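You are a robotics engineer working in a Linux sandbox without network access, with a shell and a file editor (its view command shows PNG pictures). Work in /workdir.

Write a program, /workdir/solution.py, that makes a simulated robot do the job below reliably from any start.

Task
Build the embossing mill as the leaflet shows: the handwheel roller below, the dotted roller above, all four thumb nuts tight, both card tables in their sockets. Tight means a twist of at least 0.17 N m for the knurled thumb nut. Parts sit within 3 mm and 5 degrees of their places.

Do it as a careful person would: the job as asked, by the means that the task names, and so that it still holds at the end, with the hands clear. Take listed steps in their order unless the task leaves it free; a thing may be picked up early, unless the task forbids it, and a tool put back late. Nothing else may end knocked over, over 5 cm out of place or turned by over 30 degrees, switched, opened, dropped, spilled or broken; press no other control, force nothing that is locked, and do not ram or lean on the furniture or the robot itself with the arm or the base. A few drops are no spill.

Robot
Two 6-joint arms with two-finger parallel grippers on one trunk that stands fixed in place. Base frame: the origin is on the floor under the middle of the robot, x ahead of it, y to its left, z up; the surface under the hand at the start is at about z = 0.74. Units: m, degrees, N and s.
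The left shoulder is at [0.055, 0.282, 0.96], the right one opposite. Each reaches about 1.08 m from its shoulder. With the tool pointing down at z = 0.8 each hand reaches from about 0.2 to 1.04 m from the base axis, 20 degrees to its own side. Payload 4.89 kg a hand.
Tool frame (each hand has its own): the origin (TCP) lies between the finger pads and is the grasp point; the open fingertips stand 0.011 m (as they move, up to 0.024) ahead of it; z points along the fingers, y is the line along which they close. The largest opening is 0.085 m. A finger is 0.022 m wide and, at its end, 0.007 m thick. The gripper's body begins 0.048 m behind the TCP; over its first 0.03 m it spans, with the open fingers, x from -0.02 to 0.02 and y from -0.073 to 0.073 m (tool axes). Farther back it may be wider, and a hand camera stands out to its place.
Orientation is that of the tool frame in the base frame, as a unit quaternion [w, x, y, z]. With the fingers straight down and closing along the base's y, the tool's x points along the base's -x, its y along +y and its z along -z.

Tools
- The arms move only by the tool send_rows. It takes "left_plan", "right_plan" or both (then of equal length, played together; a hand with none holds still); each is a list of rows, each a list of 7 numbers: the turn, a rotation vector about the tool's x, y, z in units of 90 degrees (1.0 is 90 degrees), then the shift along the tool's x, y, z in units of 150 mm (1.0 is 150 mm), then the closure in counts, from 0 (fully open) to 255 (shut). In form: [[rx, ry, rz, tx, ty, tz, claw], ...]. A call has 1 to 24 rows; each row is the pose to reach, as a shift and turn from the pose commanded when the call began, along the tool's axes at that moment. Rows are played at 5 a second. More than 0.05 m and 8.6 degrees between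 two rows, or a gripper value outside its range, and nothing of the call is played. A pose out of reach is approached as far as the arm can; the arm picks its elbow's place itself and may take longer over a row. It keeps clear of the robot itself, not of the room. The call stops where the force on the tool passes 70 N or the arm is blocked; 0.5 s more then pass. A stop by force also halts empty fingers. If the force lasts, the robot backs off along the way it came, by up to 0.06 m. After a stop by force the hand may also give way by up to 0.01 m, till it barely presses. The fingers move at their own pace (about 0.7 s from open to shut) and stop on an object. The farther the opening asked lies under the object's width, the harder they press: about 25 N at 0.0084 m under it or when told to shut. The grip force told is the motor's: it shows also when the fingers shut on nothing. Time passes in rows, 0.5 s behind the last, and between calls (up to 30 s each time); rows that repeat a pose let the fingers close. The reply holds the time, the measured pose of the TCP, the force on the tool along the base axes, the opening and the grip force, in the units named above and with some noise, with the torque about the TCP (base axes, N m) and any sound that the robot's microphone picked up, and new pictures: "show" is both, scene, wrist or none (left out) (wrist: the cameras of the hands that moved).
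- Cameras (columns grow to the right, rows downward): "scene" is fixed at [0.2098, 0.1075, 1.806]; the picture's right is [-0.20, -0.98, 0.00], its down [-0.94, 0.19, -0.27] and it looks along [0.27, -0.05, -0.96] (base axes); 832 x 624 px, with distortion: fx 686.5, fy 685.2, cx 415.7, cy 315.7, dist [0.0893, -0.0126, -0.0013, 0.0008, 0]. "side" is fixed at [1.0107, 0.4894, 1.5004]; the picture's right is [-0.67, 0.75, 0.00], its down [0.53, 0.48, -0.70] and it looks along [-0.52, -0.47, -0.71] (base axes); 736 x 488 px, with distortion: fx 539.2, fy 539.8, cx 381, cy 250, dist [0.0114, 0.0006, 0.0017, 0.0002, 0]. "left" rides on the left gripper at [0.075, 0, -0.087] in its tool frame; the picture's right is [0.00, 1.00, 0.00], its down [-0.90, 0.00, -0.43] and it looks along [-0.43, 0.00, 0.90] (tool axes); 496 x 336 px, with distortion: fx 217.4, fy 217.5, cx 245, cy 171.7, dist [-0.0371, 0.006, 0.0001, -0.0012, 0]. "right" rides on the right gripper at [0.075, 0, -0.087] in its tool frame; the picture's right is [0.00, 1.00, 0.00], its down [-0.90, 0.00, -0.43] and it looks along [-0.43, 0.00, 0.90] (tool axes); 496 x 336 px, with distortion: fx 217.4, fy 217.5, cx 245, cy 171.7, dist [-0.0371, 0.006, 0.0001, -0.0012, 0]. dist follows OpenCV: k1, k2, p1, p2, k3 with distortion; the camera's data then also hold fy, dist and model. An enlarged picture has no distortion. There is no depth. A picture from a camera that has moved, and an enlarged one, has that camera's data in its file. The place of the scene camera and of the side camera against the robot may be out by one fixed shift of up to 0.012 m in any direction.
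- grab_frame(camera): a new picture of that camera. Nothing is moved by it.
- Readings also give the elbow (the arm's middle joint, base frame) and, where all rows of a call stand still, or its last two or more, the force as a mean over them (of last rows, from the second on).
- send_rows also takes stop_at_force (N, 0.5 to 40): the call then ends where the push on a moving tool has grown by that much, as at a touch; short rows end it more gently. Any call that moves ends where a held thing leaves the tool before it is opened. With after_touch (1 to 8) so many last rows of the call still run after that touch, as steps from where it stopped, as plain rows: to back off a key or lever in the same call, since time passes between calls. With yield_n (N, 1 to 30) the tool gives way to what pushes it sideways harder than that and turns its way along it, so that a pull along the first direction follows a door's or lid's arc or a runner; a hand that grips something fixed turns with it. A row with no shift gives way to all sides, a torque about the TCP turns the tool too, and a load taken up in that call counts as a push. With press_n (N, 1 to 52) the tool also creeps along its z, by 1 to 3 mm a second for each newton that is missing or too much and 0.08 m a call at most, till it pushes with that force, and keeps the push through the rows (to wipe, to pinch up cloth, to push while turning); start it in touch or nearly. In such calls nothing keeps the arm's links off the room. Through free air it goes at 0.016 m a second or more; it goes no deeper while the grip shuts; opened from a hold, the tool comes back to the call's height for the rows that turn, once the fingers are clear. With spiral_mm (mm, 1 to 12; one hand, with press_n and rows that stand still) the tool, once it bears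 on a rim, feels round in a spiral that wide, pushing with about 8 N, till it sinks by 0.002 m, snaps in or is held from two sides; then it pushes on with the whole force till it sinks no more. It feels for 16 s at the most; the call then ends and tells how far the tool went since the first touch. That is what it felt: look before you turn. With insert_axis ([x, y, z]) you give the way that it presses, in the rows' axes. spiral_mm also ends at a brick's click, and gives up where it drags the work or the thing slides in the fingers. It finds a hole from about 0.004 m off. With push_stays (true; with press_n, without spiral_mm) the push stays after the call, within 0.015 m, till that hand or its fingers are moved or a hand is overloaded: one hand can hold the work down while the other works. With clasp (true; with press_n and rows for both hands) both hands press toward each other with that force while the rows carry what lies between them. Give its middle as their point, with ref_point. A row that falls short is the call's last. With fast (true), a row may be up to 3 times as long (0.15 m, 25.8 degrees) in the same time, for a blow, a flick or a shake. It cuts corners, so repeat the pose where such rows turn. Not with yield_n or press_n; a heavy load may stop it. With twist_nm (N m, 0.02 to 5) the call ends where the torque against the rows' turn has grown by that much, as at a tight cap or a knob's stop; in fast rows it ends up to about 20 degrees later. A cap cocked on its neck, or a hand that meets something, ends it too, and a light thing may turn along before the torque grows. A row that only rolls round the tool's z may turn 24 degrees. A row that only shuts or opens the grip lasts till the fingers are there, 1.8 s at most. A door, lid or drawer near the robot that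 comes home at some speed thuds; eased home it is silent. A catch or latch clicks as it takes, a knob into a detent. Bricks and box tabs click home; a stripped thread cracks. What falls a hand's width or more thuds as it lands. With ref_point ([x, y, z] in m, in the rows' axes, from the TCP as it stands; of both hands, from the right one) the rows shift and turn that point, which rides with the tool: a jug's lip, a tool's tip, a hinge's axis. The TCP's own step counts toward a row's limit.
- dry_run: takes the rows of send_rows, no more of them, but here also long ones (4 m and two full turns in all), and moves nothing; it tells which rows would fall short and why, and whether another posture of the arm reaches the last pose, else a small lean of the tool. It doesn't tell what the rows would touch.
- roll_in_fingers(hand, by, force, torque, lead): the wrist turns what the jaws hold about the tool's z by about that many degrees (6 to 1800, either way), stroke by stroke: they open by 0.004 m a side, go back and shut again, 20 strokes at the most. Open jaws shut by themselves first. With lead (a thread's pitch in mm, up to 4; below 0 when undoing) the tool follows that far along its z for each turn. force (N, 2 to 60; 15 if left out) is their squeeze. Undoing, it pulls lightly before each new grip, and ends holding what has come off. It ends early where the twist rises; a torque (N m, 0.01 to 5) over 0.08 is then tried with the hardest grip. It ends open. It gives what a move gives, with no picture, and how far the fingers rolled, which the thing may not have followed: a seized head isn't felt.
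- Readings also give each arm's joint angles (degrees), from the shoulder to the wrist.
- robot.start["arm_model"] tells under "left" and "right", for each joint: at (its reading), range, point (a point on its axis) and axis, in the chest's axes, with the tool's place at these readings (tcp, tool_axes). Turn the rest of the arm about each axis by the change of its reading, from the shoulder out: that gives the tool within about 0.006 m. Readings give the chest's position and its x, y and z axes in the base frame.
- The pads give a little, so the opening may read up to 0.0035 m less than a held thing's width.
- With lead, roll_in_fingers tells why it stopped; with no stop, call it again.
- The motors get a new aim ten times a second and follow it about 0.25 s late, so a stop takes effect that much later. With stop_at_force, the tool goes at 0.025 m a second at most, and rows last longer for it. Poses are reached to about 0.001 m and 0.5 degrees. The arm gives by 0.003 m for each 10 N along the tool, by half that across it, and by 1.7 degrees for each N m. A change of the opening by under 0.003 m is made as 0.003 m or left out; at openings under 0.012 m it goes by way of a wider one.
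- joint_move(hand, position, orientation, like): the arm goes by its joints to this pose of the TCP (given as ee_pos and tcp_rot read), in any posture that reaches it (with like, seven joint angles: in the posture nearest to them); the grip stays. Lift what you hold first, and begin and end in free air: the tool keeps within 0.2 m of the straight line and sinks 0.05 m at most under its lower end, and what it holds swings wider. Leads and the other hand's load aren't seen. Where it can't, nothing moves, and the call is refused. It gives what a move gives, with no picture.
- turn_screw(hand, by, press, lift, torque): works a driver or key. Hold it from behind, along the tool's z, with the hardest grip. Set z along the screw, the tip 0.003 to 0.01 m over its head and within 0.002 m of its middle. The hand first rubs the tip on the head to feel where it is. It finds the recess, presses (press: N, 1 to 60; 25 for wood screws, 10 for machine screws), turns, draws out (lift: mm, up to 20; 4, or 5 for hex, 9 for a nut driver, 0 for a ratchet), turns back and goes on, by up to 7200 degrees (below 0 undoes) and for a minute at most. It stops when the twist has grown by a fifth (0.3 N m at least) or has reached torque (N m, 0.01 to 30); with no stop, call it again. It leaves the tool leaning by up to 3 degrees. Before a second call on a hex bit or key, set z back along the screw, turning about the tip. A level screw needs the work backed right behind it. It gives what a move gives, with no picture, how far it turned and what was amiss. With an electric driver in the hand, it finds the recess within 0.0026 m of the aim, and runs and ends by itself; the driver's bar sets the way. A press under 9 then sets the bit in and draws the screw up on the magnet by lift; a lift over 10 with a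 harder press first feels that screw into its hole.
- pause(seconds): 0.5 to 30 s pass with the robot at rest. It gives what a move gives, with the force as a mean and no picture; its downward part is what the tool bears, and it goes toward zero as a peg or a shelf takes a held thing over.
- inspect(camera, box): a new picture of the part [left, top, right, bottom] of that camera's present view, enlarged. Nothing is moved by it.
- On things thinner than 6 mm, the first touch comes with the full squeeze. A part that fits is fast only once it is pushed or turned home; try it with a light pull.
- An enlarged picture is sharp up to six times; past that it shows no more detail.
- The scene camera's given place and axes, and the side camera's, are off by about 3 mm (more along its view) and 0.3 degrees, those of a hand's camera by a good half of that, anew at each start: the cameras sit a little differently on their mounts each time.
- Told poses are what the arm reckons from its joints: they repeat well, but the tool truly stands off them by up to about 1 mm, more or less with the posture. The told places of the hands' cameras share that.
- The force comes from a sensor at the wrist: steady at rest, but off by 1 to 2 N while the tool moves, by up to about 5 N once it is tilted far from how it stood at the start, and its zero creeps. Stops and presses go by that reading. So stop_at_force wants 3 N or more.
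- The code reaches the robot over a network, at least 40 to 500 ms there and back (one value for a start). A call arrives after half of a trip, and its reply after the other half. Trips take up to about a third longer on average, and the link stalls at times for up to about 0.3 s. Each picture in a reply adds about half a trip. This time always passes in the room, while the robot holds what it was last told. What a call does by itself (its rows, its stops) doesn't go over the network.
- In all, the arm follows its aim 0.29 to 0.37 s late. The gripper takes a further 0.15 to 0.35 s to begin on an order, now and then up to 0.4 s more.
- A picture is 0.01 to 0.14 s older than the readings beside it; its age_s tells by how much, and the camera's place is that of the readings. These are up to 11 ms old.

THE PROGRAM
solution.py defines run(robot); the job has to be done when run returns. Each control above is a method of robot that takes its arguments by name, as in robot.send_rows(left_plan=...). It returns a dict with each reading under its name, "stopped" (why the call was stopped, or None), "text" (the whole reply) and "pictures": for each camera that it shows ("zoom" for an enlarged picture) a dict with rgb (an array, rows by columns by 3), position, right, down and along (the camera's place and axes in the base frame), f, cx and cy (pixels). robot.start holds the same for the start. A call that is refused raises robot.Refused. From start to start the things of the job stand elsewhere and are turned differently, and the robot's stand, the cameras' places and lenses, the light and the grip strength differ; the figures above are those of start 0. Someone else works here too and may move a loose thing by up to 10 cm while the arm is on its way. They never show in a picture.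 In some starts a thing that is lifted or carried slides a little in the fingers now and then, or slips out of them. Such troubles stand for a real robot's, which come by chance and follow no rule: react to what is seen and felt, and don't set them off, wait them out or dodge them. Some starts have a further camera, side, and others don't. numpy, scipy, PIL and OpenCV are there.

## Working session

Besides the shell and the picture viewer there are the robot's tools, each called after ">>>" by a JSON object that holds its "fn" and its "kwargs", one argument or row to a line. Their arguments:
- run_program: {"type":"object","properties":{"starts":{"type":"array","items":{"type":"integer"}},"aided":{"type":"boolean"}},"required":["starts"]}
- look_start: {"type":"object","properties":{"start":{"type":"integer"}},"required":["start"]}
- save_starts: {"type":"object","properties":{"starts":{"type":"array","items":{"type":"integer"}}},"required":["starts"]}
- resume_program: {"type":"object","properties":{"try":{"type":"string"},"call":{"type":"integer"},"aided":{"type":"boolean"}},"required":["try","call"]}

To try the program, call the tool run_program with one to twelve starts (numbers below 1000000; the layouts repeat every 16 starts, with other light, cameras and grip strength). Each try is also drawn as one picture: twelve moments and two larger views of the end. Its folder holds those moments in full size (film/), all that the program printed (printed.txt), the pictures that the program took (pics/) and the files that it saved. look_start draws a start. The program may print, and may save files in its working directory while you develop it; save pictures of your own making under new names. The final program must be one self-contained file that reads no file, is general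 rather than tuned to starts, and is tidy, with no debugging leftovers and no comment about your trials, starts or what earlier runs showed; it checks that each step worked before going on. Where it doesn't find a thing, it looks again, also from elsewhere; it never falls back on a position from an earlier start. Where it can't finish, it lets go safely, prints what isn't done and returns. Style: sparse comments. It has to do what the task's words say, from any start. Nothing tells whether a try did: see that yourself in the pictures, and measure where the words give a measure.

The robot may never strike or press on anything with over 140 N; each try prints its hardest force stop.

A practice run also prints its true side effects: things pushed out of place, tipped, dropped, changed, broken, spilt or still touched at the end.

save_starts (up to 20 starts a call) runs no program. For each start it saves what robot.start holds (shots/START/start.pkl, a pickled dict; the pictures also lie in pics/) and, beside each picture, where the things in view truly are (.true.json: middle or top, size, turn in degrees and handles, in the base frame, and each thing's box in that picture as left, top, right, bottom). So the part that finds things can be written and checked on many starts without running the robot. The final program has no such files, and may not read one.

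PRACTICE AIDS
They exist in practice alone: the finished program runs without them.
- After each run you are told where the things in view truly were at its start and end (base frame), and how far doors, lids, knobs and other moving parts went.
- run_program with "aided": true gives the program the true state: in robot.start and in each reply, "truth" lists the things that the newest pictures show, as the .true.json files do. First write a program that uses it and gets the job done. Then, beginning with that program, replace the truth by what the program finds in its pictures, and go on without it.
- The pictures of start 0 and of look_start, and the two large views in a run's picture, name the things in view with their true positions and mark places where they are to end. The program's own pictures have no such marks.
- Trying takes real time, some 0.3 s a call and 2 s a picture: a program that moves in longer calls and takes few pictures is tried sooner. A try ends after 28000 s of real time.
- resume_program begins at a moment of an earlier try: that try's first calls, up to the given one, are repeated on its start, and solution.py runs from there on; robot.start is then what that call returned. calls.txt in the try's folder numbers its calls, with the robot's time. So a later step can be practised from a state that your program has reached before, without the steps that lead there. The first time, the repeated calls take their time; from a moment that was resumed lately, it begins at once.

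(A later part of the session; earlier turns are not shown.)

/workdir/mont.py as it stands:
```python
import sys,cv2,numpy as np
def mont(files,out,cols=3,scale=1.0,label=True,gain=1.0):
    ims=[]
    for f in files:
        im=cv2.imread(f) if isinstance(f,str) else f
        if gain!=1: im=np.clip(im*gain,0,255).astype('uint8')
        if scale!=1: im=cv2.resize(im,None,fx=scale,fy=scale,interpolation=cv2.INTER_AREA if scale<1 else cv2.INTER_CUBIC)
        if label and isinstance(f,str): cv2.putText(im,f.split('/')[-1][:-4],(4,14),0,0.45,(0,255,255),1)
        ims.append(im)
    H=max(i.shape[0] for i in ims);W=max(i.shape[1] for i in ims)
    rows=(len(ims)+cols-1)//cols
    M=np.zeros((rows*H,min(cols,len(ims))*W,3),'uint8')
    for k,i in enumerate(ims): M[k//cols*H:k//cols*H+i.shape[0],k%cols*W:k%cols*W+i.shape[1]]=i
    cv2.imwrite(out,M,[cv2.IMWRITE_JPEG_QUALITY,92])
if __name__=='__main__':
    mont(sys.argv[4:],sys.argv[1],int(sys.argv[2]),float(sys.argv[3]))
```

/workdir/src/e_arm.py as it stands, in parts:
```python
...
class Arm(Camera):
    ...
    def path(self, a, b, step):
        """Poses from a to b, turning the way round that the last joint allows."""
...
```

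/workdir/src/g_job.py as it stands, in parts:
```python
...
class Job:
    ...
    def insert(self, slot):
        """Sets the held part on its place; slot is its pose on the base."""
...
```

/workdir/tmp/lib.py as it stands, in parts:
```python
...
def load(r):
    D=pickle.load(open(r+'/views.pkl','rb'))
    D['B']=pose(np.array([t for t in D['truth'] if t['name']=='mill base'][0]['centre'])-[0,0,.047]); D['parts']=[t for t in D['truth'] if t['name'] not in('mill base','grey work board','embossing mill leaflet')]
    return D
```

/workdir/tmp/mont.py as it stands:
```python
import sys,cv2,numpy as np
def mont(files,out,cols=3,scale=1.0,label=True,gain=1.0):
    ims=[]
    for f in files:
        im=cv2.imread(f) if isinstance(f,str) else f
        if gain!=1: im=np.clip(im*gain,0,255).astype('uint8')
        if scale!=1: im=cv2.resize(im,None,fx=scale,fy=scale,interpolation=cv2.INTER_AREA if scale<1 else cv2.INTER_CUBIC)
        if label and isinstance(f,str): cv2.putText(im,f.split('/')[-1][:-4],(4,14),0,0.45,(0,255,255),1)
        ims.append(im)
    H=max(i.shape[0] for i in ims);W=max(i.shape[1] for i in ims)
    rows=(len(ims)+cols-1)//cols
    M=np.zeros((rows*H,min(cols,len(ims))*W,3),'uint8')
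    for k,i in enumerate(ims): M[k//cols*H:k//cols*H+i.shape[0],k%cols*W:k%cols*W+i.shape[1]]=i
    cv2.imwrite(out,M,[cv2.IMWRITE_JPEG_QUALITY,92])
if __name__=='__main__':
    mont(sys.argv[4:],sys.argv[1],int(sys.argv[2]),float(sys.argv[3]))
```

```bash
cd /workdir && grep -E "lower |= aim|held|stop_at|TROUBLE|= plan|seen_in" runs/010_start121/log.txt | cut -c1-175 | head -110
```

```text
  33     42      <lower block [-93.6 308.7  11. ] z[-0.1 -0.2 57.3] h-154.0 s0.73>
  33     42      <lower block [  44.7 -246.4   10.3] z[-0.2 -0.2 57.3] h-95.1 s0.66>
  33     42  fit_one lower block 0.0000
  33     42   examine <lower block [-93.6 308.7  11. ] z[-0.1 -0.2 57.3] h-154.0 s0.73>
  37     61   = examine <lower block [-94.4 308.3  11.2] z[ 0.  -0.1 57.3] h-153.7 s0.77> cpu 1.4
  37     61   plan lower block [-94.4 308.3  11.2] z[ 0.  -0.1 57.3] h-153.7 . . 0.0000
  37     61   = plan <cost 1 w20/36 at[-0.   0.  18.5] tilt0 goal [ 0. 70. 28.] z[ 0.  -0.  57.3] h-90.0> cpu 0.0
  37     61   pick <lower block [-94.4 308.3  11.2] z[ 0.  -0.1 57.3] h-153.7 s0.77> <cost 1 w20/36 at[-0.   0.  18.5] tilt0 goal [ 0. 70. 28.] z[ 0.  -0.  57.3] h-90.0>
  40     68    TROUBLE pick the lower block has moved
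  40     68   TROUBLE fit_one the lower block has moved
  50     73      <lower block [-44.6 242.7   9.9] z[ 1.2 -2.7 57.2] h-154.3 s0.72>
  50     73      <lower block [  43.9 -246.    12.3] z[-0.  -0.1 57.3] h-95.2 s0.66>
  50     73  fit_one lower block 4.0000
  50     73   examine <lower block [-44.6 242.7   9.9] z[ 1.2 -2.7 57.2] h-154.3 s0.72>
  54     92   = examine <lower block [-45.7 241.5  11.4] z[ 0.  -0.1 57.3] h-155.2 s0.68> cpu 1.4
  54     92   plan lower block [-45.7 241.5  11.4] z[ 0.  -0.1 57.3] h-155.2 . . 4.0000
  54     92   = plan <cost 5 w20/36 at[-0.   0.  18.5] tilt0 goal [ 0. 70. 28.] z[ 0.  -0.  57.3] h-90.0> cpu 0.1
  54     92   pick <lower block [-45.7 241.5  11.4] z[ 0.  -0.1 57.3] h-155.2 s0.68> <cost 5 w20/36 at[-0.   0.  18.5] tilt0 goal [ 0. 70. 28.] z[ 0.  -0.  57.3] h-90.0>
  58    101    - send l 10 {'stop_at_force': 6} [-45.3 241.4  30.1] z[ -0.1  -0.  -57.3] h24.6 w36.4 g0 [-0.4  0.4  0.2] 
  60    104    - send l 5 {'stop_at_force': 18} [-45.1 241.4  45.1] z[ -0.1  -0.  -57.3] h24.6 w20.1 g33 [-0.4  0.5 -2.7] 
  63    109        held [ 1.3 -0.3 18.1] [-179.6    0.3    0.1]
  64    109    = aim [ 1.3 70.1 46.5] z[  0.    0.4 -57.3] h89.8 cpu 0.1
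  66    110        held [ 0.9 -0.4 18. ] [-179.8    0.1   -0.2]
  67    110    = aim [ 1.  70.3 46.6] z[ -0.1   0.2 -57.3] h89.9 cpu 0.1
  68    112    lower [ 1.  70.3 46.6] z[ -0.1   0.2 -57.3] h89.9 0.0760 0.0000
  69    114     - send l 8 {'stop_at_force': 6} [  1.1  69.9 118.7] z[ -0.1   0.4 -57.3] h89.5 w20.1 g33 [-0.6  0.1 -2.3] 
  70    118     - send l 19 {'stop_at_force': 12} [ 1.4 69.9 49.5] z[ -0.1   0.4 -57.3] h89.5 w20.1 g32 [-0.9  0.7 -2.1] 
  71    120     - send l 7 {'stop_at_force': 6} [ 1.2 70.1 47.4] z[ -0.1   0.5 -57.3] h89.5 w20.1 g33 [-0.1  0.1 -2. ] stopped in row 6 (left hand): the force on the tool chan
  71    120    = lower 0.0008 cpu 0.0
  75    125   seen_in_place lower block [ 0. 70. 28.]
  76    125      fit seen_in_place s0.84 d[ 0.5 -0.3  0.1] a0.5
  76    125   = seen_in_place True cpu 0.0
  76    125  fit_one lower block 4.0000
  77    129   examine <lower block [  43.6 -247.    12. ] z[-0.  -0.1 57.3] h-95.1 s0.66>
  81    134   = examine <lower block [  45.7 -246.4   10.5] z[ 0.  -0.  57.3] h-94.8 s0.77> cpu 1.3
  81    134   plan lower block [  45.7 -246.4   10.5] z[ 0.  -0.  57.3] h-94.8 . . 4.0000
  81    134   = plan <cost 12 w20/36 at[-0.   0.  26.5] tilt0 goal [ -0. -70.  28.] z[-0.   0.  57.3] h-90.0> cpu 1.7
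  81    134   pick <lower block [  45.7 -246.4   10.5] z[ 0.  -0.  57.3] h-94.8 s0.77> <cost 12 w20/36 at[-0.   0.  26.5] tilt0 goal [ -0. -70.  28.] z[-0.   0.  57.3] h-90.0>
  85    143    - send r 10 {'stop_at_force': 6} [  45.8 -246.7   37.1] z[  0.1   0.  -57.3] h85.3 w36.0 g0 [-0.4 -0.7  0.3] 
  87    146    - send r 5 {'stop_at_force': 18} [  45.9 -246.2   52.3] z[ -0.    0.  -57.3] h85.3 w20.1 g33 [-0.2 -0.5 -2.7] 
  90    150        held [ 0.1  0.3 26.3] [180.    0.1   0.1]
  91    150    = aim [ -0.2 -70.2  54.7] z[ -0.   -0.  -57.3] h90.0 cpu 0.1
  93    151        held [ 0.1  0.5 26. ] [179.8   0.2   0.1]
  94    151    = aim [ -0.1 -70.4  54.4] z[ -0.1  -0.2 -57.3] h90.1 cpu 0.1
  95    152    lower [ -0.1 -70.4  54.4] z[ -0.1  -0.2 -57.3] h90.1 0.0760 0.0000
  96    155     - send r 9 {'stop_at_force': 6} [ -0.5 -70.7 126.5] z[ -0.   -0.2 -57.3] h89.9 w20.1 g34 [ 0.1 -0.5 -2.1] 
  97    159     - send r 19 {'stop_at_force': 12} [ -0.6 -70.6  57. ] z[ -0.   -0.2 -57.3] h89.9 w20.1 g34 [-0.1 -0.3 -2. ] 
  98    162     - send r 7 {'stop_at_force': 6} [ -0.8 -70.5  55. ] z[ -0.   -0.2 -57.3] h89.9 w20.1 g33 [ 0.  -0.3 -2.1] stopped in row 7 (right hand): the force on the tool 
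  98    162    = lower 0.0007 cpu 0.0
 102    167   seen_in_place lower block [  0. -70.  28.]
 103    167      fit seen_in_place s0.84 d[-0.7 -0.1  1. ] a0.3
 103    167   = seen_in_place True cpu 0.0
 107    171   = plan <cost 6 w26/42 at[ 0.   5.  16.2] tilt0 goal [-0.  0. 38.] z[-0.   0.  57.3] h90.0> cpu 0.3
 111    181    - send r 11 {'stop_at_force': 6} [-145.  -109.9   43.2] z[  0.3   0.2 -57.3] h0.1 w42.2 g0 [-0.6 -0.4  0.3] 
 113    184    - send r 5 {'stop_at_force': 18} [-144.3 -109.9   58.3] z[  0.3   0.4 -57.3] h0.1 w25.5 g31 [-0.4 -0.3 -2.2] 
 116    188        held [-4.4  0.1 15.6] [-126.3 -126.4    1.5]
 117    188    = aim [-0.3  4.9 53.8] z[  0.2  -1.6 -57.3] h0.0 cpu 0.1
 119    190        held [-4.7  0.2 15. ] [-126.6 -126.8    0.8]
 120    190    = aim [-0.3  5.2 53.4] z[  0.2  -0.9 -57.3] h0.1 cpu 0.1
 121    191    lower [-0.3  5.2 53.4] z[  0.2  -0.9 -57.3] h0.1 0.0130 0.0000
 122    194     - send r 9 {'stop_at_force': 6} [ 0.   5.1 62.5] z[  0.1  -0.9 -57.3] h-0.0 w25.5 g31 [ 0.  -0.4 -1.7] 
 123    195     - send r 3 {'stop_at_force': 12} [-0.1  5.3 56.3] z[  0.1  -0.9 -57.3] h-0.0 w25.5 g31 [-0.5 -0.6 -1.5] 
 124    196     - send r 7 {'stop_at_force': 6} [-0.1  5.4 55.8] z[  0.1  -1.  -57.3] h-0.0 w25.5 g31 [-0.4 -0.6 -1.2] stopped in row 5 (right hand): the force on the tool cha
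 124    196    = lower 0.0024 cpu 0.0
 126    198        held [-4.9  0.4 15.6] [-126.6 -126.7    0.8]
 127    198    = aim [-0.4  5.4 54.1] z[  0.2  -1.  -57.3] h0.0 cpu 0.1
 128    199    lower [-0.4  5.4 54.1] z[  0.2  -1.  -57.3] h0.0 0.0130 0.0000
 129    201     - send r 8 {'stop_at_force': 6} [-0.3  5.6 63.3] z[  0.6  -0.8 -57.3] h-0.0 w25.5 g32 [-0.1 -0.3 -1.5] 
 130    203     - send r 3 {'stop_at_force': 12} [-0.7  5.6 56.4] z[  0.6  -0.8 -57.3] h-0.0 w25.5 g32 [-0.3 -0.5 -1.5] 
 131    205     - send r 6 {'stop_at_force': 6} [-0.3  5.5 55. ] z[  0.6  -0.2 -57.3] h-0.0 w25.5 g31 [-0.5 -0.2 -1.5] stopped in row 6 (right hand): the force on the tool cha
 131    205    = lower 0.0009 cpu 0.0
 135    210   seen_in_place handwheel roller [ 0.  0. 38.]
 136    210      fit seen_in_place s0.65 d[-0.2  0.7 -0.3] a0.5
 136    210   = seen_in_place True cpu 0.0
 140    215   = plan <cost 2 w78/85 at[0.  0.  7.8] tilt0 goal [  0. -70.  51.] z[-0.   0.  57.3] h90.0> cpu 0.0
 144    222    - send r 10 {'stop_at_force': 6} [ -30.5 -216.3   22.8] z[ -0.1   0.3 -57.3] h77.1 w85.3 g0 [-0.2 -0.3  0.2] 
 146    225    - send r 5 {'stop_at_force': 18} [ -30.5 -216.6   38. ] z[ -0.1  -0.3 -57.3] h77.1 w77.9 g32 [-0.2 -0.3 -1.4] 
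 149    230        held [0.7 0.3 8.4] [127.4 127.   -0.9]
 150    230    = aim [ -0.3 -70.4  59.7] z[ -0.5  -0.3 -57.3] h-0.2 cpu 0.2
 152    231        held [0.8 0.4 7.8] [127.4 127.1  -1. ]
 153    231    = aim [ -0.4 -70.5  59.2] z[ -0.4  -0.4 -57.3] h-0.1 cpu 0.2
 154    233    lower [ -0.4 -70.5  59.2] z[ -0.4  -0.4 -57.3] h-0.1 0.0560 0.0000
 155    235     - send r 9 {'stop_at_force': 6} [  0.4 -71.2 111.1] z[ -0.7  -0.2 -57.3] h-0.3 w77.9 g32 [-0.5 -0.2 -0.2] 
 156    237     - send r 14 {'stop_at_force': 12} [  0.6 -70.6 102.7] z[ -0.7  -0.1 -57.3] h-0.3 w77.9 g32 [-1.3 -0.6  1.1] stopped in row 5 (right hand): the force on the too
 156    237    = lower 0.0436 cpu 0.0
 158    238        held [1.  0.1 8. ] [127.4 127.1  -0.9]
 159    238    = aim [ -0.1 -70.6  59.3] z[ -0.5  -0.4 -57.3] h-0.1 cpu 0.1
 160    239    lower [ -0.1 -70.6  59.3] z[ -0.5  -0.4 -57.3] h-0.1 0.0560 0.0000
 161    242     - send r 9 {'stop_at_force': 6} [ -0.7 -71.  110.5] z[ -0.5  -0.1 -57.3] h-0.2 w77.9 g32 [-0.7 -0.6 -0.2] 
 162    245     - send r 14 {'stop_at_force': 12} [ -0.2 -70.9  62.2] z[ -0.5  -0.1 -57.3] h-0.2 w77.9 g32 [-0.2 -0.4  0. ] 
 163    247     - send r 7 {'stop_at_force': 6} [ -0.3 -70.8  60.5] z[ -0.5  -0.1 -57.3] h-0.2 w77.9 g32 [-0.3 -0.4  0.5] stopped in row 6 (right hand): the force on the tool 
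 163    247    = lower 0.0013 cpu 0.0
 167    252   seen_in_place spacer block [  0. -70.  51.]
 168    252      fit seen_in_place s0.82 d[0.1 0.2 1.1] a0.5
 168    252   = seen_in_place True cpu 0.0
 173    262   = plan <cost 2 w78/85 at[0.  0.  7.8] tilt0 goal [ 0. 70. 51.] z[ 0.  -0.  57.3] h90.0> cpu 0.0
 177    270    - send l 10 {'stop_at_force': 6} [-246.1  157.1   14. ] z[  0.3  -0.3 -57.3] h85.9 w85.3 g0 [-0.5 -0.4  0.5] 
 179    273    - send l 5 {'stop_at_force': 18} [-246.3  156.2   29.5] z[  0.3  -0.3 -57.3] h85.9 w77.9 g31 [-0.3  0.2 -0.6] 
 182    277        held [ 0.8 -0.7  7.3] [-127.3 -127.3    1.3]
 183    277    = aim [ 0.6 69.2 58.4] z[ -0.6  -0.6 -57.3] h-0.0 cpu 0.1
 185    279        held [ 0.4 -0.3  7.8] [-127.1 -127.4    1.3]
 186    279    = aim [ 0.1 69.3 58.8] z[ -0.5  -0.6 -57.3] h0.1 cpu 0.1
 187    280    lower [ 0.1 69.3 58.8] z[ -0.5  -0.6 -57.3] h0.1 0.0560 0.0000
 188    283     - send l 9 {'stop_at_force': 6} [  0.8  69.9 111. ] z[ -0.7  -0.5 -57.3] h-0.1 w77.9 g32 [-0.6  0.3  0. ] 
 189    284     - send l 14 {'stop_at_force': 12} [  0.9  69.9 102.6] z[ -0.5  -0.6 -57.3] h-0.1 w77.9 g32 [-1.4  0.1  0.6] stopped in row 5 (left hand): the force on the tool
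 189    284    = lower 0.0437 cpu 0.0
 191    286        held [ 0.8 -0.3  7. ] [-127.1 -127.4    1.1]
 192    286    = aim [ 0.3 68.9 58.2] z[ -0.5  -0.5 -57.3] h0.1 cpu 0.1
 193    287    lower [ 0.3 68.9 58.2] z[ -0.5  -0.5 -57.3] h0.1 0.0560 0.0000
 194    289     - send l 9 {'stop_at_force': 6} [ -0.   68.5 116.5] z[ -0.6  -0.5 -57.3] h0.4 w77.9 g32 [-0.7  0.   0.5] stopped in row 5 (left hand): the force on the tool ch
```

```bash
cd /workdir && python3 - <<'EOF'
import pickle,numpy as np
np.set_printoptions(precision=2,suppress=True,linewidth=200)
D=pickle.load(open('runs/010_start113/rec.pkl','rb'))
C=D['calls']
print(C[48][2].keys()); print(C[48][2]['text'][:700]); print(C[52][2]['text'])
for i in range(44,62):
    n,kw,o=C[i]
    print(i+1,n,o.get('clock'),np.array(o.get('left_ee_pos',[0]))*1000,[ (np.array(p['position'])*1000,p.get('age_s')) for p in o['pictures'].values()])
EOF
```

```text
dict_keys(['stopped', 'text', '2.38 times; it has an f, cx and cy of its own', 'pictures'])
2.38 times; it has an f, cx and cy of its own
clock: 89.4
left_ee_pos: [0.482, 0.1105, 0.8574]
left_tcp_rot: [0.003, 0.002, 1.0, 0.004]
left_force: [0.2, -0.9, -2.7]
left_ft_torque: [0.08, 0.02, 0.01]
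left_width: 0.0201
left_finger_force: 40.0
left_joint angles: [21.7, 16.4, 0.0, 116.8, 133.3, 90.6, 21.5]
left_elbow: [0.169, 0.3691, 1.3681]
right_ee_pos: [0.7611, -0.3401, 1.0994]
right_tcp_rot: [0.0, 0.0, 1.0, 0.0]
right_force: [0.0, -0.4, -0.3]
right_ft_torque: [0.06, 0.0, 0.0]
right_width: 0.0852
right_finger_force: 0.0
right_joint angles: [-4.4, 28.2, 0.0, 60.7, 88.9, 90.0, -4.5]
right_elbow: [0.2609, -0.4291, 1.334]
left joints allow a turn about the tool's z of: [190.0, -150.0]
chest position: [0.0002, 0.0001, 0.9603]
chest axes: [[1.0, 0.0, -0.0001], [0.0, 1.0, 0.0], [0.0001, 0.0, 1.0]]
stopped in row 5 (left hand): the force on the tool changed by as much as was asked; the commanded pose now lies on the row's line, as far along as the tool got
45 send_rows 81.5 [482.3 110.  883.9] []
46 inspect None [0] [(array([406.8, 110. , 971.2]), 0.039)]
47 inspect None [0] [(array([406.7, 110. , 971.2]), 0.03)]
48 send_rows 83.3 [482.1 109.8 874.8] []
49 inspect None [0] [(array([406.8, 108.6, 962.1]), 0.039)]
50 inspect None [0] [(array([406.8, 108.6, 962. ]), 0.037)]
51 send_rows 85.0 [481.8 110.7 874.7] []
52 send_rows 87.6 [482.  110.6 866.9] []
53 send_rows 89.4 [482.  110.5 857.4] []
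54 send_rows 90.5 [481.3 109.4 876. ] []
55 inspect None [0] [(array([405.4, 109.5, 963.2]), 0.023)]
56 inspect None [0] [(array([405.5, 109.5, 963.2]), 0.033)]
57 send_rows 92.3 [481.8 109.8 873.2] []
58 send_rows 94.7 [481.9 109.8 867.4] []
59 send_rows 96.5 [481.7 110.6 857.5] []
60 send_rows 97.7 [482.1 109.6 874.8] []
61 inspect None [0] [(array([405.3, 108.9, 961.3]), 0.052)]
62 inspect None [0] [(array([405.3, 108.9, 961.2]), 0.03)]
```

```bash
cd /workdir && sed -n 100,175p runs/010_start113/log.txt | grep -E "lower |= aim|held|stop_at|TROUBLE|= plan|seen_in" | cut -c1-150; echo; grep -E "lower |= aim|held|stop_at|TROUBLE|= plan|seen_in" runs/010_start121/log.txt | cut -c1-150 | sed -n 110,150p
```

```text
  62     98    = aim [-0.1 69.8 46.3] z[  1.   -0.1 -57.3] h90.0 cpu 0.1
  63    100    lower [ 1.1 69.8 46.3] z[  1.   -0.1 -57.3] h90.0 0.0760 0.0000
  64    101     - send l 9 {'stop_at_force': 6} [  0.7  69.5 122.5] z[  1.1  -0.2 -57.3] h89.8 w20.1 g39 [-0.3 -0.2 -2.2] stopped in row 6 (left hand)
  64    101    = lower 0.0763 cpu 0.0
  66    102        held [ 0.2  0.3 17.8] [-179.9    0.     1.7]
  67    102    = aim [-0.3 69.8 46.1] z[  1.1   0.1 -57.3] h90.0 cpu 0.1
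  68    104    lower [-1.5 69.8 46.1] z[  1.1   0.1 -57.3] h90.0 0.0760 0.0000
  69    107     - send l 9 {'stop_at_force': 6} [ -1.   69.6 118.1] z[  1.1  -0.2 -57.3] h90.4 w20.1 g39 [-0.1  0.  -2.3] 
  70    109     - send l 19 {'stop_at_force': 12} [ -0.7  69.3 108.7] z[  1.1  -0.2 -57.3] h90.3 w20.1 g40 [ 1.7  0.1 -2.7] stopped in row 6 (left han
  70    109    = lower 0.0626 cpu 0.0
  72    110        held [ 0.1  0.4 17.5] [179.6  -0.2  -4.5]
  73    110    = aim [-1.  69.8 45.7] z[  2.8  -0.4 -57.2] h89.8 cpu 0.1
  74    112    lower [-0.9 71.  45.7] z[  2.8  -0.4 -57.2] h89.8 0.0760 0.0000
  75    114     - send l 9 {'stop_at_force': 6} [ -1.3  70.8 117.3] z[  2.7  -0.4 -57.2] h89.8 w20.1 g40 [ 0.  -0.7 -2.1] 
  76    116     - send l 19 {'stop_at_force': 12} [ -1.3  70.6 108.6] z[  2.7  -0.4 -57.2] h89.8 w20.1 g40 [-0.3 -0.4 -2.4] stopped in row 5 (left han
  76    116    = lower 0.0629 cpu 0.0
  78    117        held [ 0.1  0.3 17.5] [179.6  -0.   -4.9]
  79    117    = aim [-0.9 69.9 45.8] z[  3.1  -0.3 -57.2] h90.0 cpu 0.1
  80    119    lower [-0.9 68.7 45.8] z[  3.1  -0.3 -57.2] h90.0 0.0760 0.0000
  81    121     - send l 8 {'stop_at_force': 6} [ -1.1  69.2 118.4] z[  3.   -0.2 -57.2] h90.2 w20.1 g40 [-0.1  3.3 -1.3] 
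  82    123     - send l 19 {'stop_at_force': 12} [ -0.8  69.1 108.8] z[  3.   -0.2 -57.2] h90.2 w20.1 g40 [-0.4 -0.1 -1.8] stopped in row 5 (left han
  82    123    = lower 0.0630 cpu 0.0
  82    123    TROUBLE insert the lower block doesn't go into its place
  82    123   TROUBLE fit_one the lower block doesn't go into its place
  82    123   plan lower block None . .
<run_path>.Trouble: the lower block doesn't go into its place

 194    289     - send l 9 {'stop_at_force': 6} [ -0.   68.5 116.5] z[ -0.6  -0.5 -57.3] h0.4 w77.9 g32 [-0.7  0.   0.5] stopped in row 5 (left hand):
 194    289    = lower 0.0583 cpu 0.0
 196    290        held [ 0.7 -0.   8. ] [-127.1 -127.3    1.4]
 197    290    = aim [ 0.2 69.2 59. ] z[ -0.5  -0.7 -57.3] h0.1 cpu 0.1
 198    291    lower [ 0.2 68.  59. ] z[ -0.5  -0.7 -57.3] h0.1 0.0560 0.0000
 199    293     - send l 8 {'stop_at_force': 6} [  0.3  67.4 116.6] z[ -0.5  -1.1 -57.3] h-0.1 w77.9 g32 [-0.4  0.1  0.4] stopped in row 6 (left hand)
 199    293    = lower 0.0576 cpu 0.0
 201    294        held [ 0.7 -0.5  7.7] [-127.1 -127.3    1.4]
 202    294    = aim [ 0.3 69.1 58.8] z[ -0.5  -0.7 -57.3] h0.1 cpu 0.1
 203    295    lower [ 0.3 70.3 58.8] z[ -0.5  -0.7 -57.3] h0.1 0.0560 0.0000
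 204    298     - send l 9 {'stop_at_force': 6} [  0.8  69.8 111.1] z[ -0.5  -0.6 -57.3] h0.4 w77.9 g32 [-0.5 -0.2 -0.2] 
 205    300     - send l 14 {'stop_at_force': 12} [  0.8  69.8 102.2] z[ -0.9  -0.5 -57.3] h0.4 w77.9 g32 [-0.7 -0.2 -0.4] stopped in row 5 (left hand
 205    300    = lower 0.0433 cpu 0.0
 207    301        held [ 0.8 -0.2  7.4] [-127.1 -127.4    1.1]
 208    301    = aim [ 0.3 68.9 58.5] z[ -0.4  -0.5 -57.3] h0.2 cpu 0.1
 209    302    lower [ 1.5 68.9 58.5] z[ -0.4  -0.5 -57.3] h0.2 0.0560 0.0000
 210    304     - send l 8 {'stop_at_force': 6} [  1.   69.6 115.6] z[ -0.4  -0.5 -57.3] h0.4 w77.9 g32 [-1.2  0.7  0.4] stopped in row 5 (left hand):
 210    304    = lower 0.0571 cpu 0.0
 212    305        held [ 0.6 -0.1  7.1] [-127.  -127.3    1. ]
 213    305    = aim [ 0.3 69.  58.2] z[ -0.3  -0.6 -57.3] h0.1 cpu 0.1
 214    306    lower [-0.9 69.  58.2] z[ -0.3  -0.6 -57.3] h0.1 0.0560 0.0000
 215    308     - send l 9 {'stop_at_force': 6} [ -0.8  68.4 116.3] z[ -0.3  -0.4 -57.3] h0.4 w77.9 g32 [-0.2  0.1  0.2] stopped in row 6 (left hand):
 215    308    = lower 0.0580 cpu 0.0
 215    308    TROUBLE insert the spacer block doesn't go into its place
 215    308   TROUBLE fit_one the spacer block doesn't go into its place
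    plan = room.plan(kind, None, room.spots(kind, self.rests(kind)), [Grasp(inv(held), width, 0)])
```

```bash
cd /workdir && grep -E "= lower |= aim|held|stop_at|TROUBLE|= plan|seen_in" runs/010_start130/log.txt | cut -c1-150 | head -100; python3 mont.py tmp/m0.jpg 2 1.4 runs/010_start113/pics/049_zoom.png runs/010_start113/pics/050_zoom.png runs/010_start121/pics/185_zoom.png runs/010_start121/pics/186_zoom.png
```

```text
  63    129   = plan <cost 2 w20/36 at[-0.   0.  18.5] tilt0 goal [ -0. -70.  28.] z[ 0.   0.  57.3] h-90.0> cpu 0.0
  67    139    - send r 10 {'stop_at_force': 6} [  38.7 -180.3   29.4] z[  0.2   0.2 -57.3] h8.8 w36.8 g0 [ 0.2  0.5 -0.8] 
  69    143    - send r 5 {'stop_at_force': 18} [  38.8 -180.6   44.3] z[  0.2   0.2 -57.3] h8.8 w20.0 g25 [ 0.   0.1 -3.3] 
  72    148        held [-0.8 -0.4 18.3] [-179.4   -0.1   -0.5]
  73    148    = aim [ -0.7 -69.5  46.6] z[ -0.3   0.6 -57.3] h90.1 cpu 0.1
  75    151        held [-0.9  0.1 18.7] [-179.5    0.2   -0.6]
  76    151    = aim [ -0.8 -69.9  46.9] z[ -0.4   0.5 -57.3] h89.9 cpu 0.1
  78    156     - send r 8 {'stop_at_force': 6} [ -0.7 -69.7 118.4] z[ -0.3   0.9 -57.3] h90.3 w20.0 g25 [-0.2 -0.2 -2.6] 
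  79    161     - send r 19 {'stop_at_force': 12} [ -0.8 -69.7  50. ] z[ -0.3   0.9 -57.3] h90.3 w20.0 g25 [ 0.5  0.1 -2.1] 
  80    163     - send r 7 {'stop_at_force': 6} [ -1.  -69.9  47. ] z[ -0.3   0.9 -57.3] h90.3 w20.0 g25 [-0.3  0.1 -2.3] stopped in row 7 (right hand
  80    163    = lower 0.0001 cpu 0.0
  84    169   seen_in_place lower block [  0. -70.  28.]
  85    169      fit seen_in_place s0.77 d[-0.1  0.7  0.9] a0.8
  85    169   = seen_in_place True cpu 0.0
  90    178   = plan <cost 1 w20/36 at[-0.   0.  18.5] tilt0 goal [ 0. 70. 28.] z[-0.   0.  57.3] h-90.0> cpu 0.0
  94    190    - send l 11 {'stop_at_force': 6} [ 94.8 346.1  28.9] z[ -0.3   0.3 -57.3] h15.1 w36.1 g0 [-1.1 -0.2  0.2] 
  96    193    - send l 5 {'stop_at_force': 18} [ 95.2 346.1  43.9] z[ -0.3   0.3 -57.3] h15.3 w20.0 g24 [-0.6 -0.4 -2.8] 
  99    198        held [-0.6  0.6 18.1] [-179.8   -0.2   -0.9]
 100    198    = aim [-0.4 69.2 46.2] z[ -0.6   0.2 -57.3] h90.1 cpu 0.1
 102    200        held [-0.7  0.4 18.1] [-179.9   -0.    -0.8]
 103    200    = aim [-0.5 69.4 46.4] z[ -0.5   0.1 -57.3] h90.0 cpu 0.1
 105    206     - send l 8 {'stop_at_force': 6} [ -0.8  69.1 118.8] z[ -0.4   0.1 -57.3] h89.6 w20.0 g24 [-0.4 -0.1 -2.2] 
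 106    210     - send l 19 {'stop_at_force': 12} [-0.3 69.5 49.5] z[ -0.4   0.1 -57.3] h89.6 w20.0 g24 [-0.8 -0.5 -1.6] 
 107    212     - send l 7 {'stop_at_force': 6} [-0.4 69.5 48.1] z[ -0.6   0.1 -57.3] h89.6 w20.0 g23 [-0.3 -0.1 -1.7] stopped in row 5 (left hand): t
 107    212    = lower 0.0017 cpu 0.0
 111    218   seen_in_place lower block [ 0. 70. 28.]
 112    218      fit seen_in_place s0.86 d[ 0.4 -0.3  0.5] a0.4
 112    218   = seen_in_place True cpu 0.0
 117    229   = plan <cost 5 w26/42 at[ 0.   5.  16.2] tilt0 goal [ 0.  0. 38.] z[ 0.   0.  57.3] h90.0> cpu 0.1
 121    241    - send r 11 {'stop_at_force': 6} [-211.5 -197.9   32.8] z[  0.8  -3.4 -57.2] h11.9 w42.3 g0 [ 0.6  0.6 -0.2] 
 123    244    - send r 5 {'stop_at_force': 18} [-211.9 -197.8   47.8] z[  0.8  -3.2 -57.2] h11.9 w25.5 g21 [ 0.2 -1.1 -2.3] 
 126    249        held [-6.1  0.3 16.9] [-127.  -127.2    0.1]
 127    249    = aim [-0.2  6.2 54.9] z[  0.1  -0.3 -57.3] h0.1 cpu 0.1
 129    252        held [-4.2  0.9 16.9] [-127.2 -126.4    0.8]
 130    252    = aim [-0.7  4.6 55.3] z[  0.1  -0.8 -57.3] h-0.4 cpu 0.1
 132    258     - send r 8 {'stop_at_force': 6} [-0.6  4.3 64.8] z[  0.   -1.1 -57.3] h-0.2 w25.5 g22 [ 1.1  0.1 -2.3] 
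 133    259     - send r 3 {'stop_at_force': 12} [-0.7  4.5 57.9] z[  0.   -1.1 -57.3] h-0.2 w25.5 g21 [ 0.6 -0.2 -1.7] 
 134    261     - send r 7 {'stop_at_force': 6} [ 0.   4.6 54.5] z[  0.   -0.8 -57.3] h-0.2 w25.5 g21 [ 0.2 -0.6  1.5] 
 134    261    = lower -0.0008 cpu 0.0
 138    267   seen_in_place handwheel roller [ 0.  0. 38.]
 139    267      fit seen_in_place s0.60 d[ 0.7  0.2 -1.8] a1.3
 139    267   = seen_in_place True cpu 0.0
 144    278   = plan <cost 3 w78/85 at[0.  0.  7.8] tilt0 goal [ 0. 70. 51.] z[-0.   0.  57.3] h90.0> cpu 0.2
 148    288    - send l 10 {'stop_at_force': 6} [-22.6 126.6  23.1] z[  0.3  -0.2 -57.3] h12.6 w85.1 g0 [-0.5 -0.4  1.1] 
 150    292    - send l 5 {'stop_at_force': 18} [-22.9 126.4  37. ] z[  0.3  -0.2 -57.3] h12.6 w78.0 g23 [-0.3 -0.1 -1. ] 
 153    295        held [ 0.3 -0.2  7.3] [-127.1 -126.8    0.2]
 154    295    = aim [ 0.1 69.7 58.1] z[  0.2  -0.4 -57.3] h-0.1 cpu 0.1
 156    298        held [ 0.1 -0.1  7.6] [-127.1 -126.7    0.4]
 157    298    = aim [ 0.2 69.5 58.5] z[  0.2  -0.5 -57.3] h-0.2 cpu 0.1
 159    303     - send l 9 {'stop_at_force': 6} [  0.5  69.9 110.9] z[  0.4  -0.3 -57.3] h-0.2 w78.0 g23 [-0.4  0.1  0.4] 
 160    305     - send l 14 {'stop_at_force': 12} [  0.6  69.9 101.8] z[  0.3  -0.2 -57.3] h-0.1 w78.0 g23 [-0.5 -0.7  1.5] stopped in row 5 (left han
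 160    305    = lower 0.0433 cpu 0.0
 162    306        held [0.3 0.2 7.5] [-127.  -126.9    0.3]
 163    306    = aim [ 0.1 69.4 58.5] z[  0.2  -0.5 -57.3] h-0.0 cpu 0.1
 165    312     - send l 9 {'stop_at_force': 6} [  0.6  69.9 110.1] z[  0.1  -0.7 -57.3] h-0.1 w78.0 g22 [-0.2 -0.3  0.3] 
 166    314     - send l 14 {'stop_at_force': 12} [  0.5  69.9 101.8] z[  0.1  -0.7 -57.3] h-0.1 w78.0 g23 [-0.6 -0.4  1.2] stopped in row 5 (left han
 166    314    = lower 0.0433 cpu 0.0
 168    315        held [0.1 0.1 7.3] [-126.8 -126.9    0.4]
 169    315    = aim [-0.1 69.3 58.3] z[  0.2  -0.6 -57.3] h0.0 cpu 0.1
 171    320     - send l 9 {'stop_at_force': 6} [  0.2  68.8 115.8] z[  0.2  -0.6 -57.3] h-0.1 w78.0 g23 [0.1 0.1 0.5] stopped in row 6 (left hand): t
 171    320    = lower 0.0575 cpu 0.0
 173    321        held [ 0.3 -0.3  7.1] [-126.9 -126.9    0.4]
 174    321    = aim [ 0.3 69.6 58.1] z[  0.3  -0.6 -57.3] h0.0 cpu 0.1
 176    326     - send l 9 {'stop_at_force': 6} [  0.9  70.7 110.2] z[  0.2  -0.6 -57.3] h-0.1 w78.0 g23 [-0.4 -0.1  0.3] 
 177    328     - send l 14 {'stop_at_force': 12} [  0.9  70.5 101.5] z[  0.2  -0.6 -57.3] h-0.1 w78.0 g23 [-0.9 -0.1  1.6] stopped in row 5 (left han
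 177    328    = lower 0.0434 cpu 0.0
 179    330        held [ 1.  -0.3  9.5] [-126.8 -127.1    0. ]
 180    330    = aim [ 0.3 68.7 60.4] z[  0.3  -0.3 -57.3] h0.2 cpu 0.1
 182    334     - send l 8 {'stop_at_force': 6} [  1.4  68.2 118.5] z[  0.2  -0.1 -57.3] h0.4 w78.0 g23 [0.  0.  0.6] stopped in row 6 (left hand): th
 182    334    = lower 0.0580 cpu 0.0
 184    336        held [-0.  -0.2  9.7] [-127.  -126.9    0.5]
 185    336    = aim [ 0.4 69.7 60.7] z[  0.1  -0.5 -57.3] h-0.0 cpu 0.1
 187    341     - send l 9 {'stop_at_force': 6} [ -0.4  69.5 112.8] z[  0.3  -0.7 -57.3] h-0.1 w78.0 g23 [-0.3  2.2  0.6] 
 188    343     - send l 14 {'stop_at_force': 12} [ -0.4  69.7 104.2] z[  0.3  -0.7 -57.3] h-0.2 w78.0 g23 [0.1 0.1 1.2] stopped in row 5 (left hand):
 188    343    = lower 0.0435 cpu 0.0
 188    343    TROUBLE insert the spacer block doesn't go into its place
 188    343   TROUBLE fit_one the spacer block doesn't go into its place
    plan = room.plan(kind, None, room.spots(kind, self.rests(kind)), [Grasp(inv(held), width, 0)])[ WARN:0@0.014] global loadsave.cpp:275 findDecoder imread_('runs/010_start113/pics/050_zoom.png'): can't open/read file: check file path/integrity
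Traceback (most recent call last):
  File "/workdir/mont.py", line 16, in <module>
    mont(sys.argv[4:],sys.argv[1],int(sys.argv[2]),float(sys.argv[3]))
    ~~~~^^^^^^^^^^^^^^^^^^^^^^^^^^^^^^^^^^^^^^^^^^^^^^^^^^^^^^^^^^^^^^
  File "/workdir/mont.py", line 7, in mont
    if scale!=1: im=cv2.resize(im,None,fx=scale,fy=scale,interpolation=cv2.INTER_AREA if scale<1 else cv2.INTER_CUBIC)
                    ~~~~~~~~~~^^^^^^^^^^^^^^^^^^^^^^^^^^^^^^^^^^^^^^^^^^^^^^^^^^^^^^^^^^^^^^^^^^^^^^^^^^^^^^^^^^^^^^^^
cv2.error: OpenCV(4.12.0) /io/opencv/modules/imgproc/src/resize.cpp:4208: error: (-215:Assertion failed) !ssize.empty() in function 'resize'
```

View /workdir/tmp/m0.jpg

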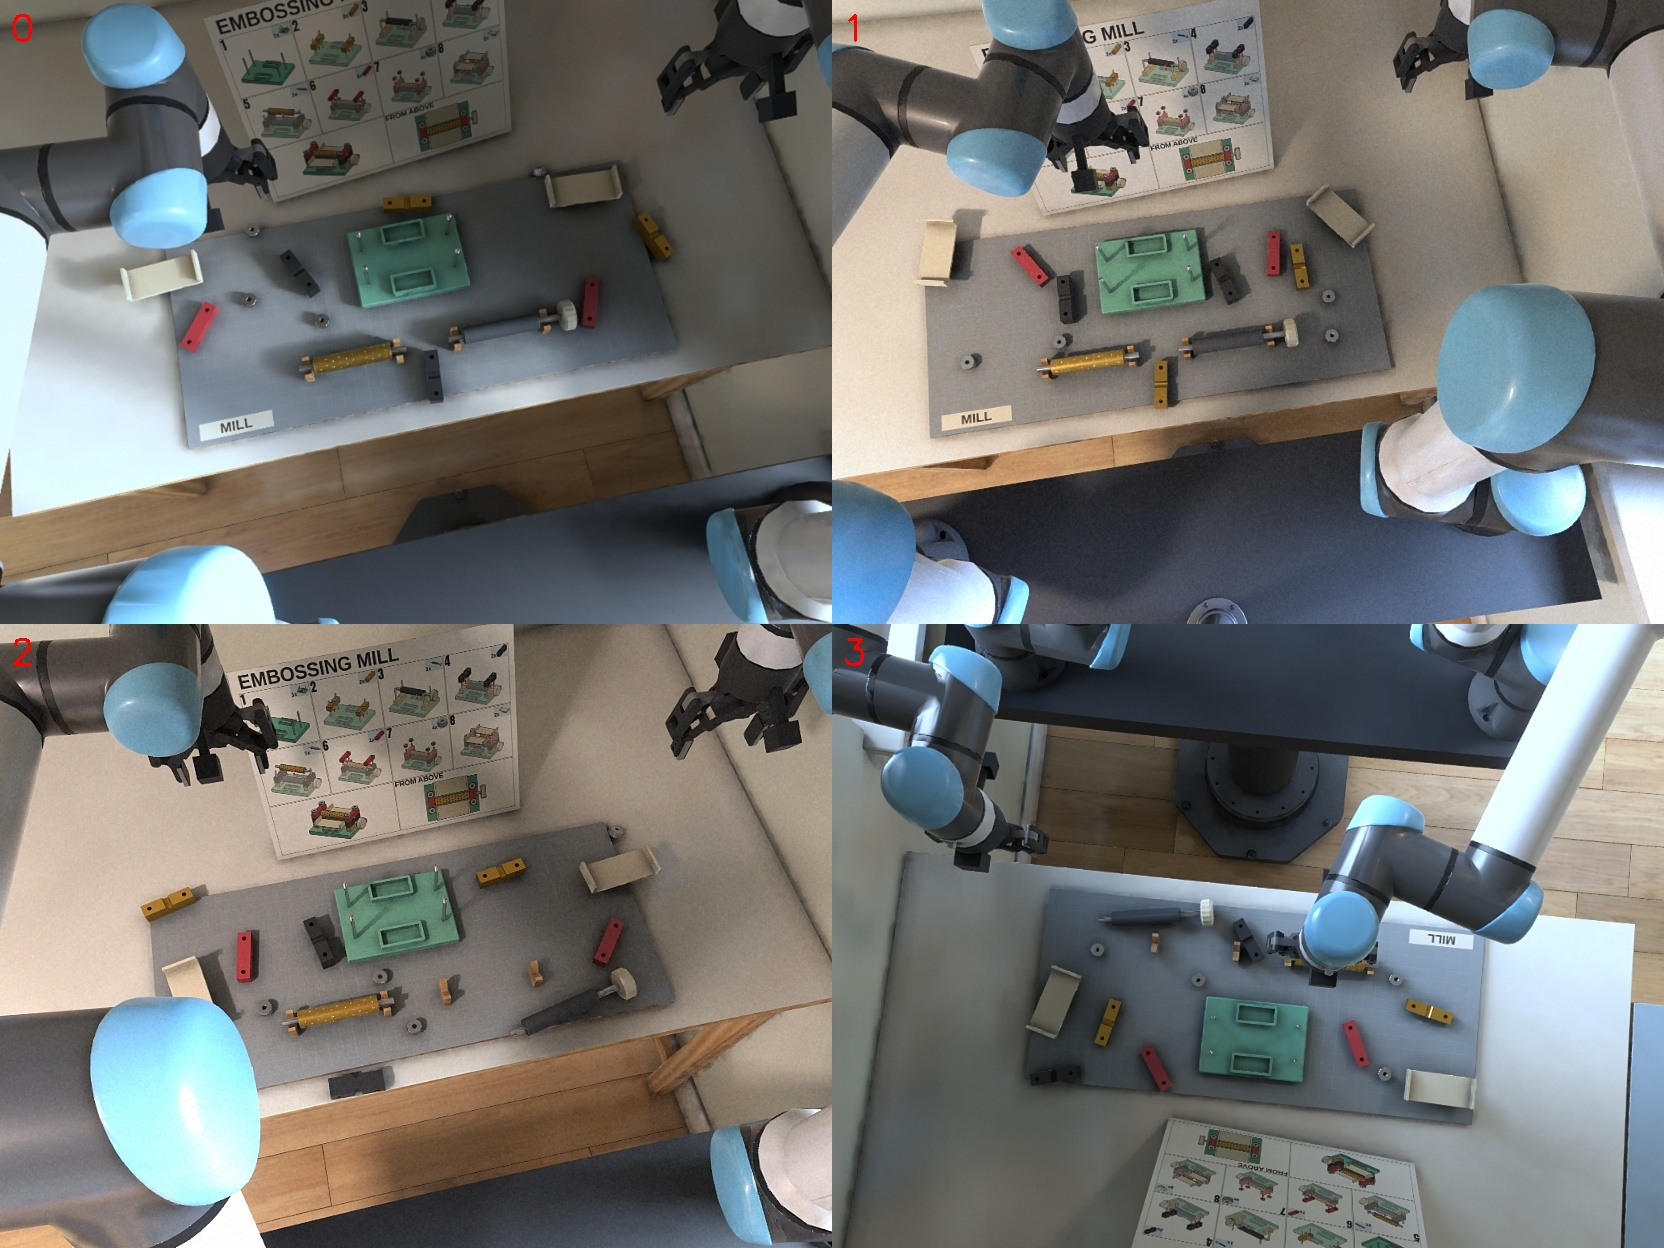

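```bash
cd /workdir && ls runs/010_start113/pics | grep png | tr '\n' ' '; grep -c inspect runs/010_start113/calls.txt; grep inspect runs/010_start113/calls.txt | cut -d' ' -f1 | tr '\n' ' '; ls runs/010_start121/pics | grep png | tr '\n' ' '
```

```text
000_left.png 000_right.png 000_scene.png 000_side.png 001_zoom.png 002_zoom.png 006_zoom.png 008_zoom.png 011_zoom.png 013_zoom.png 016_zoom.png 020_zoom.png 022_zoom.png 025_zoom.png 027_zoom.png 030_zoom.png 032_zoom.png 033_zoom.png 035_zoom.png 036_zoom.png 037_zoom.png 038_zoom.png 039_zoom.png 040_zoom.png 043_zoom.png 045_zoom.png 049_zoom.png 057_zoom.png 058_zoom.png 060_zoom.png 061_zoom.png 068_zoom.png 069_zoom.png 075_zoom.png 076_zoom.png 081_zoom.png 082_zoom.png 088_zoom.png 089_zoom.png 095_zoom.png 096_zoom.png 37
1 2 5 7 9 11 13 16 18 20 22 24 26 27 28 29 30 31 32 33 35 37 40 46 47 49 50 55 56 61 62 66 67 72 73 78 79 000_left.png 000_right.png 000_scene.png 000_side.png 001_zoom.png 002_zoom.png 006_zoom.png 008_zoom.png 011_zoom.png 013_zoom.png 016_zoom.png 020_zoom.png 022_zoom.png 025_zoom.png 027_zoom.png 030_zoom.png 032_zoom.png 033_zoom.png 034_zoom.png 035_zoom.png 037_zoom.png 038_zoom.png 039_zoom.png 040_zoom.png 043_zoom.png 045_zoom.png 049_zoom.png 053_zoom.png 054_zoom.png 055_zoom.png 056_zoom.png 057_zoom.png 058_zoom.png 059_zoom.png 060_zoom.png 063_zoom.png 065_zoom.png 069_zoom.png 077_zoom.png 078_zoom.png 080_zoom.png 081_zoom.png 092_zoom.png 095_zoom.png 098_zoom.png 101_zoom.png 108_zoom.png 109_zoom.png 112_zoom.png 113_zoom.png 123_zoom.png 126_zoom.png 128_zoom.png 132_zoom.png 139_zoom.png 140_zoom.png 142_zoom.png 143_zoom.png 150_zoom.png 151_zoom.png 161_zoom.png 163_zoom.png 165_zoom.png 168_zoom.png 175_zoom.png 176_zoom.png 178_zoom.png 179_zoom.png 185_zoom.png 186_zoom.png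 196_zoom.png 199_zoom.png 202_zoom.png 205_zoom.png 212_zoom.png 213_zoom.png 215_zoom.png 216_zoom.png 221_zoom.png 222_zoom.png 226_zoom.png 227_zoom.png 232_zoom.png 233_zoom.png 238_zoom.png 239_zoom.png 243_zoom.png 244_zoom.png 
```

```bash
cd /workdir && cat > tmp/replay.py <<'EOF'
"""Fake robot that replays a recorded try."""
import pickle,glob,cv2,numpy as np
class Done(BaseException): pass
class Fake:
    class Refused(Exception): pass
    def __init__(s,r,upto=10**9):
        D=pickle.load(open(r+'/rec.pkl','rb')); s.start,s.calls,s.i,s.r,s.upto=D['start'],D['calls'],0,r,upto
        files=sorted((f for f in glob.glob(r+'/pics/*.png') if '/000_' not in f),key=lambda f:int(f.split('/')[-1].split('_')[0]))
        keys=[(i,k) for i,(n,kw,o) in enumerate(s.calls) if isinstance(o,dict) for k in sorted(o['pictures'])]
        s.files=dict(zip(keys,files))
    def file(s,call): return [f for (i,k),f in s.files.items() if i==call-1][0]
    def reply(s,i):
        name,kw,o=s.calls[i]; o=dict(o)
        o['pictures']={k:dict(p,rgb=cv2.imread(s.files[i,k])[...,::-1].copy()) for k,p in o['pictures'].items()}
        return o
    def __getattr__(s,name):
        def call(**kw):
            if s.i>=min(len(s.calls),s.upto) or s.calls[s.i][0]!=name: raise Done(s.i)
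            s.i+=1
            if isinstance(s.calls[s.i-1][2],str): raise s.Refused(s.calls[s.i-1][2])
            return s.reply(s.i-1)
        return call
EOF
cat > pics.py <<'EOF'
"""pics.py OUT COLS SCALE RUN:call,call ... -> montage of the pictures of those calls"""
import sys; sys.path.insert(0,'tmp')
from replay import *
from mont import mont
fs=[]
for a in sys.argv[4:]:
    r,cs=a.split(':'); F=Fake(glob.glob('runs/'+r.replace('_','_start'))[0]); fs+=[F.file(int(c)) for c in cs.split(',')]
mont(fs,sys.argv[1],int(sys.argv[2]),float(sys.argv[3]))
EOF
python3 pics.py tmp/m0.jpg 3 1.1 010_113:49,50 010_121:119,185,186,120
```

```text
(no output)
```

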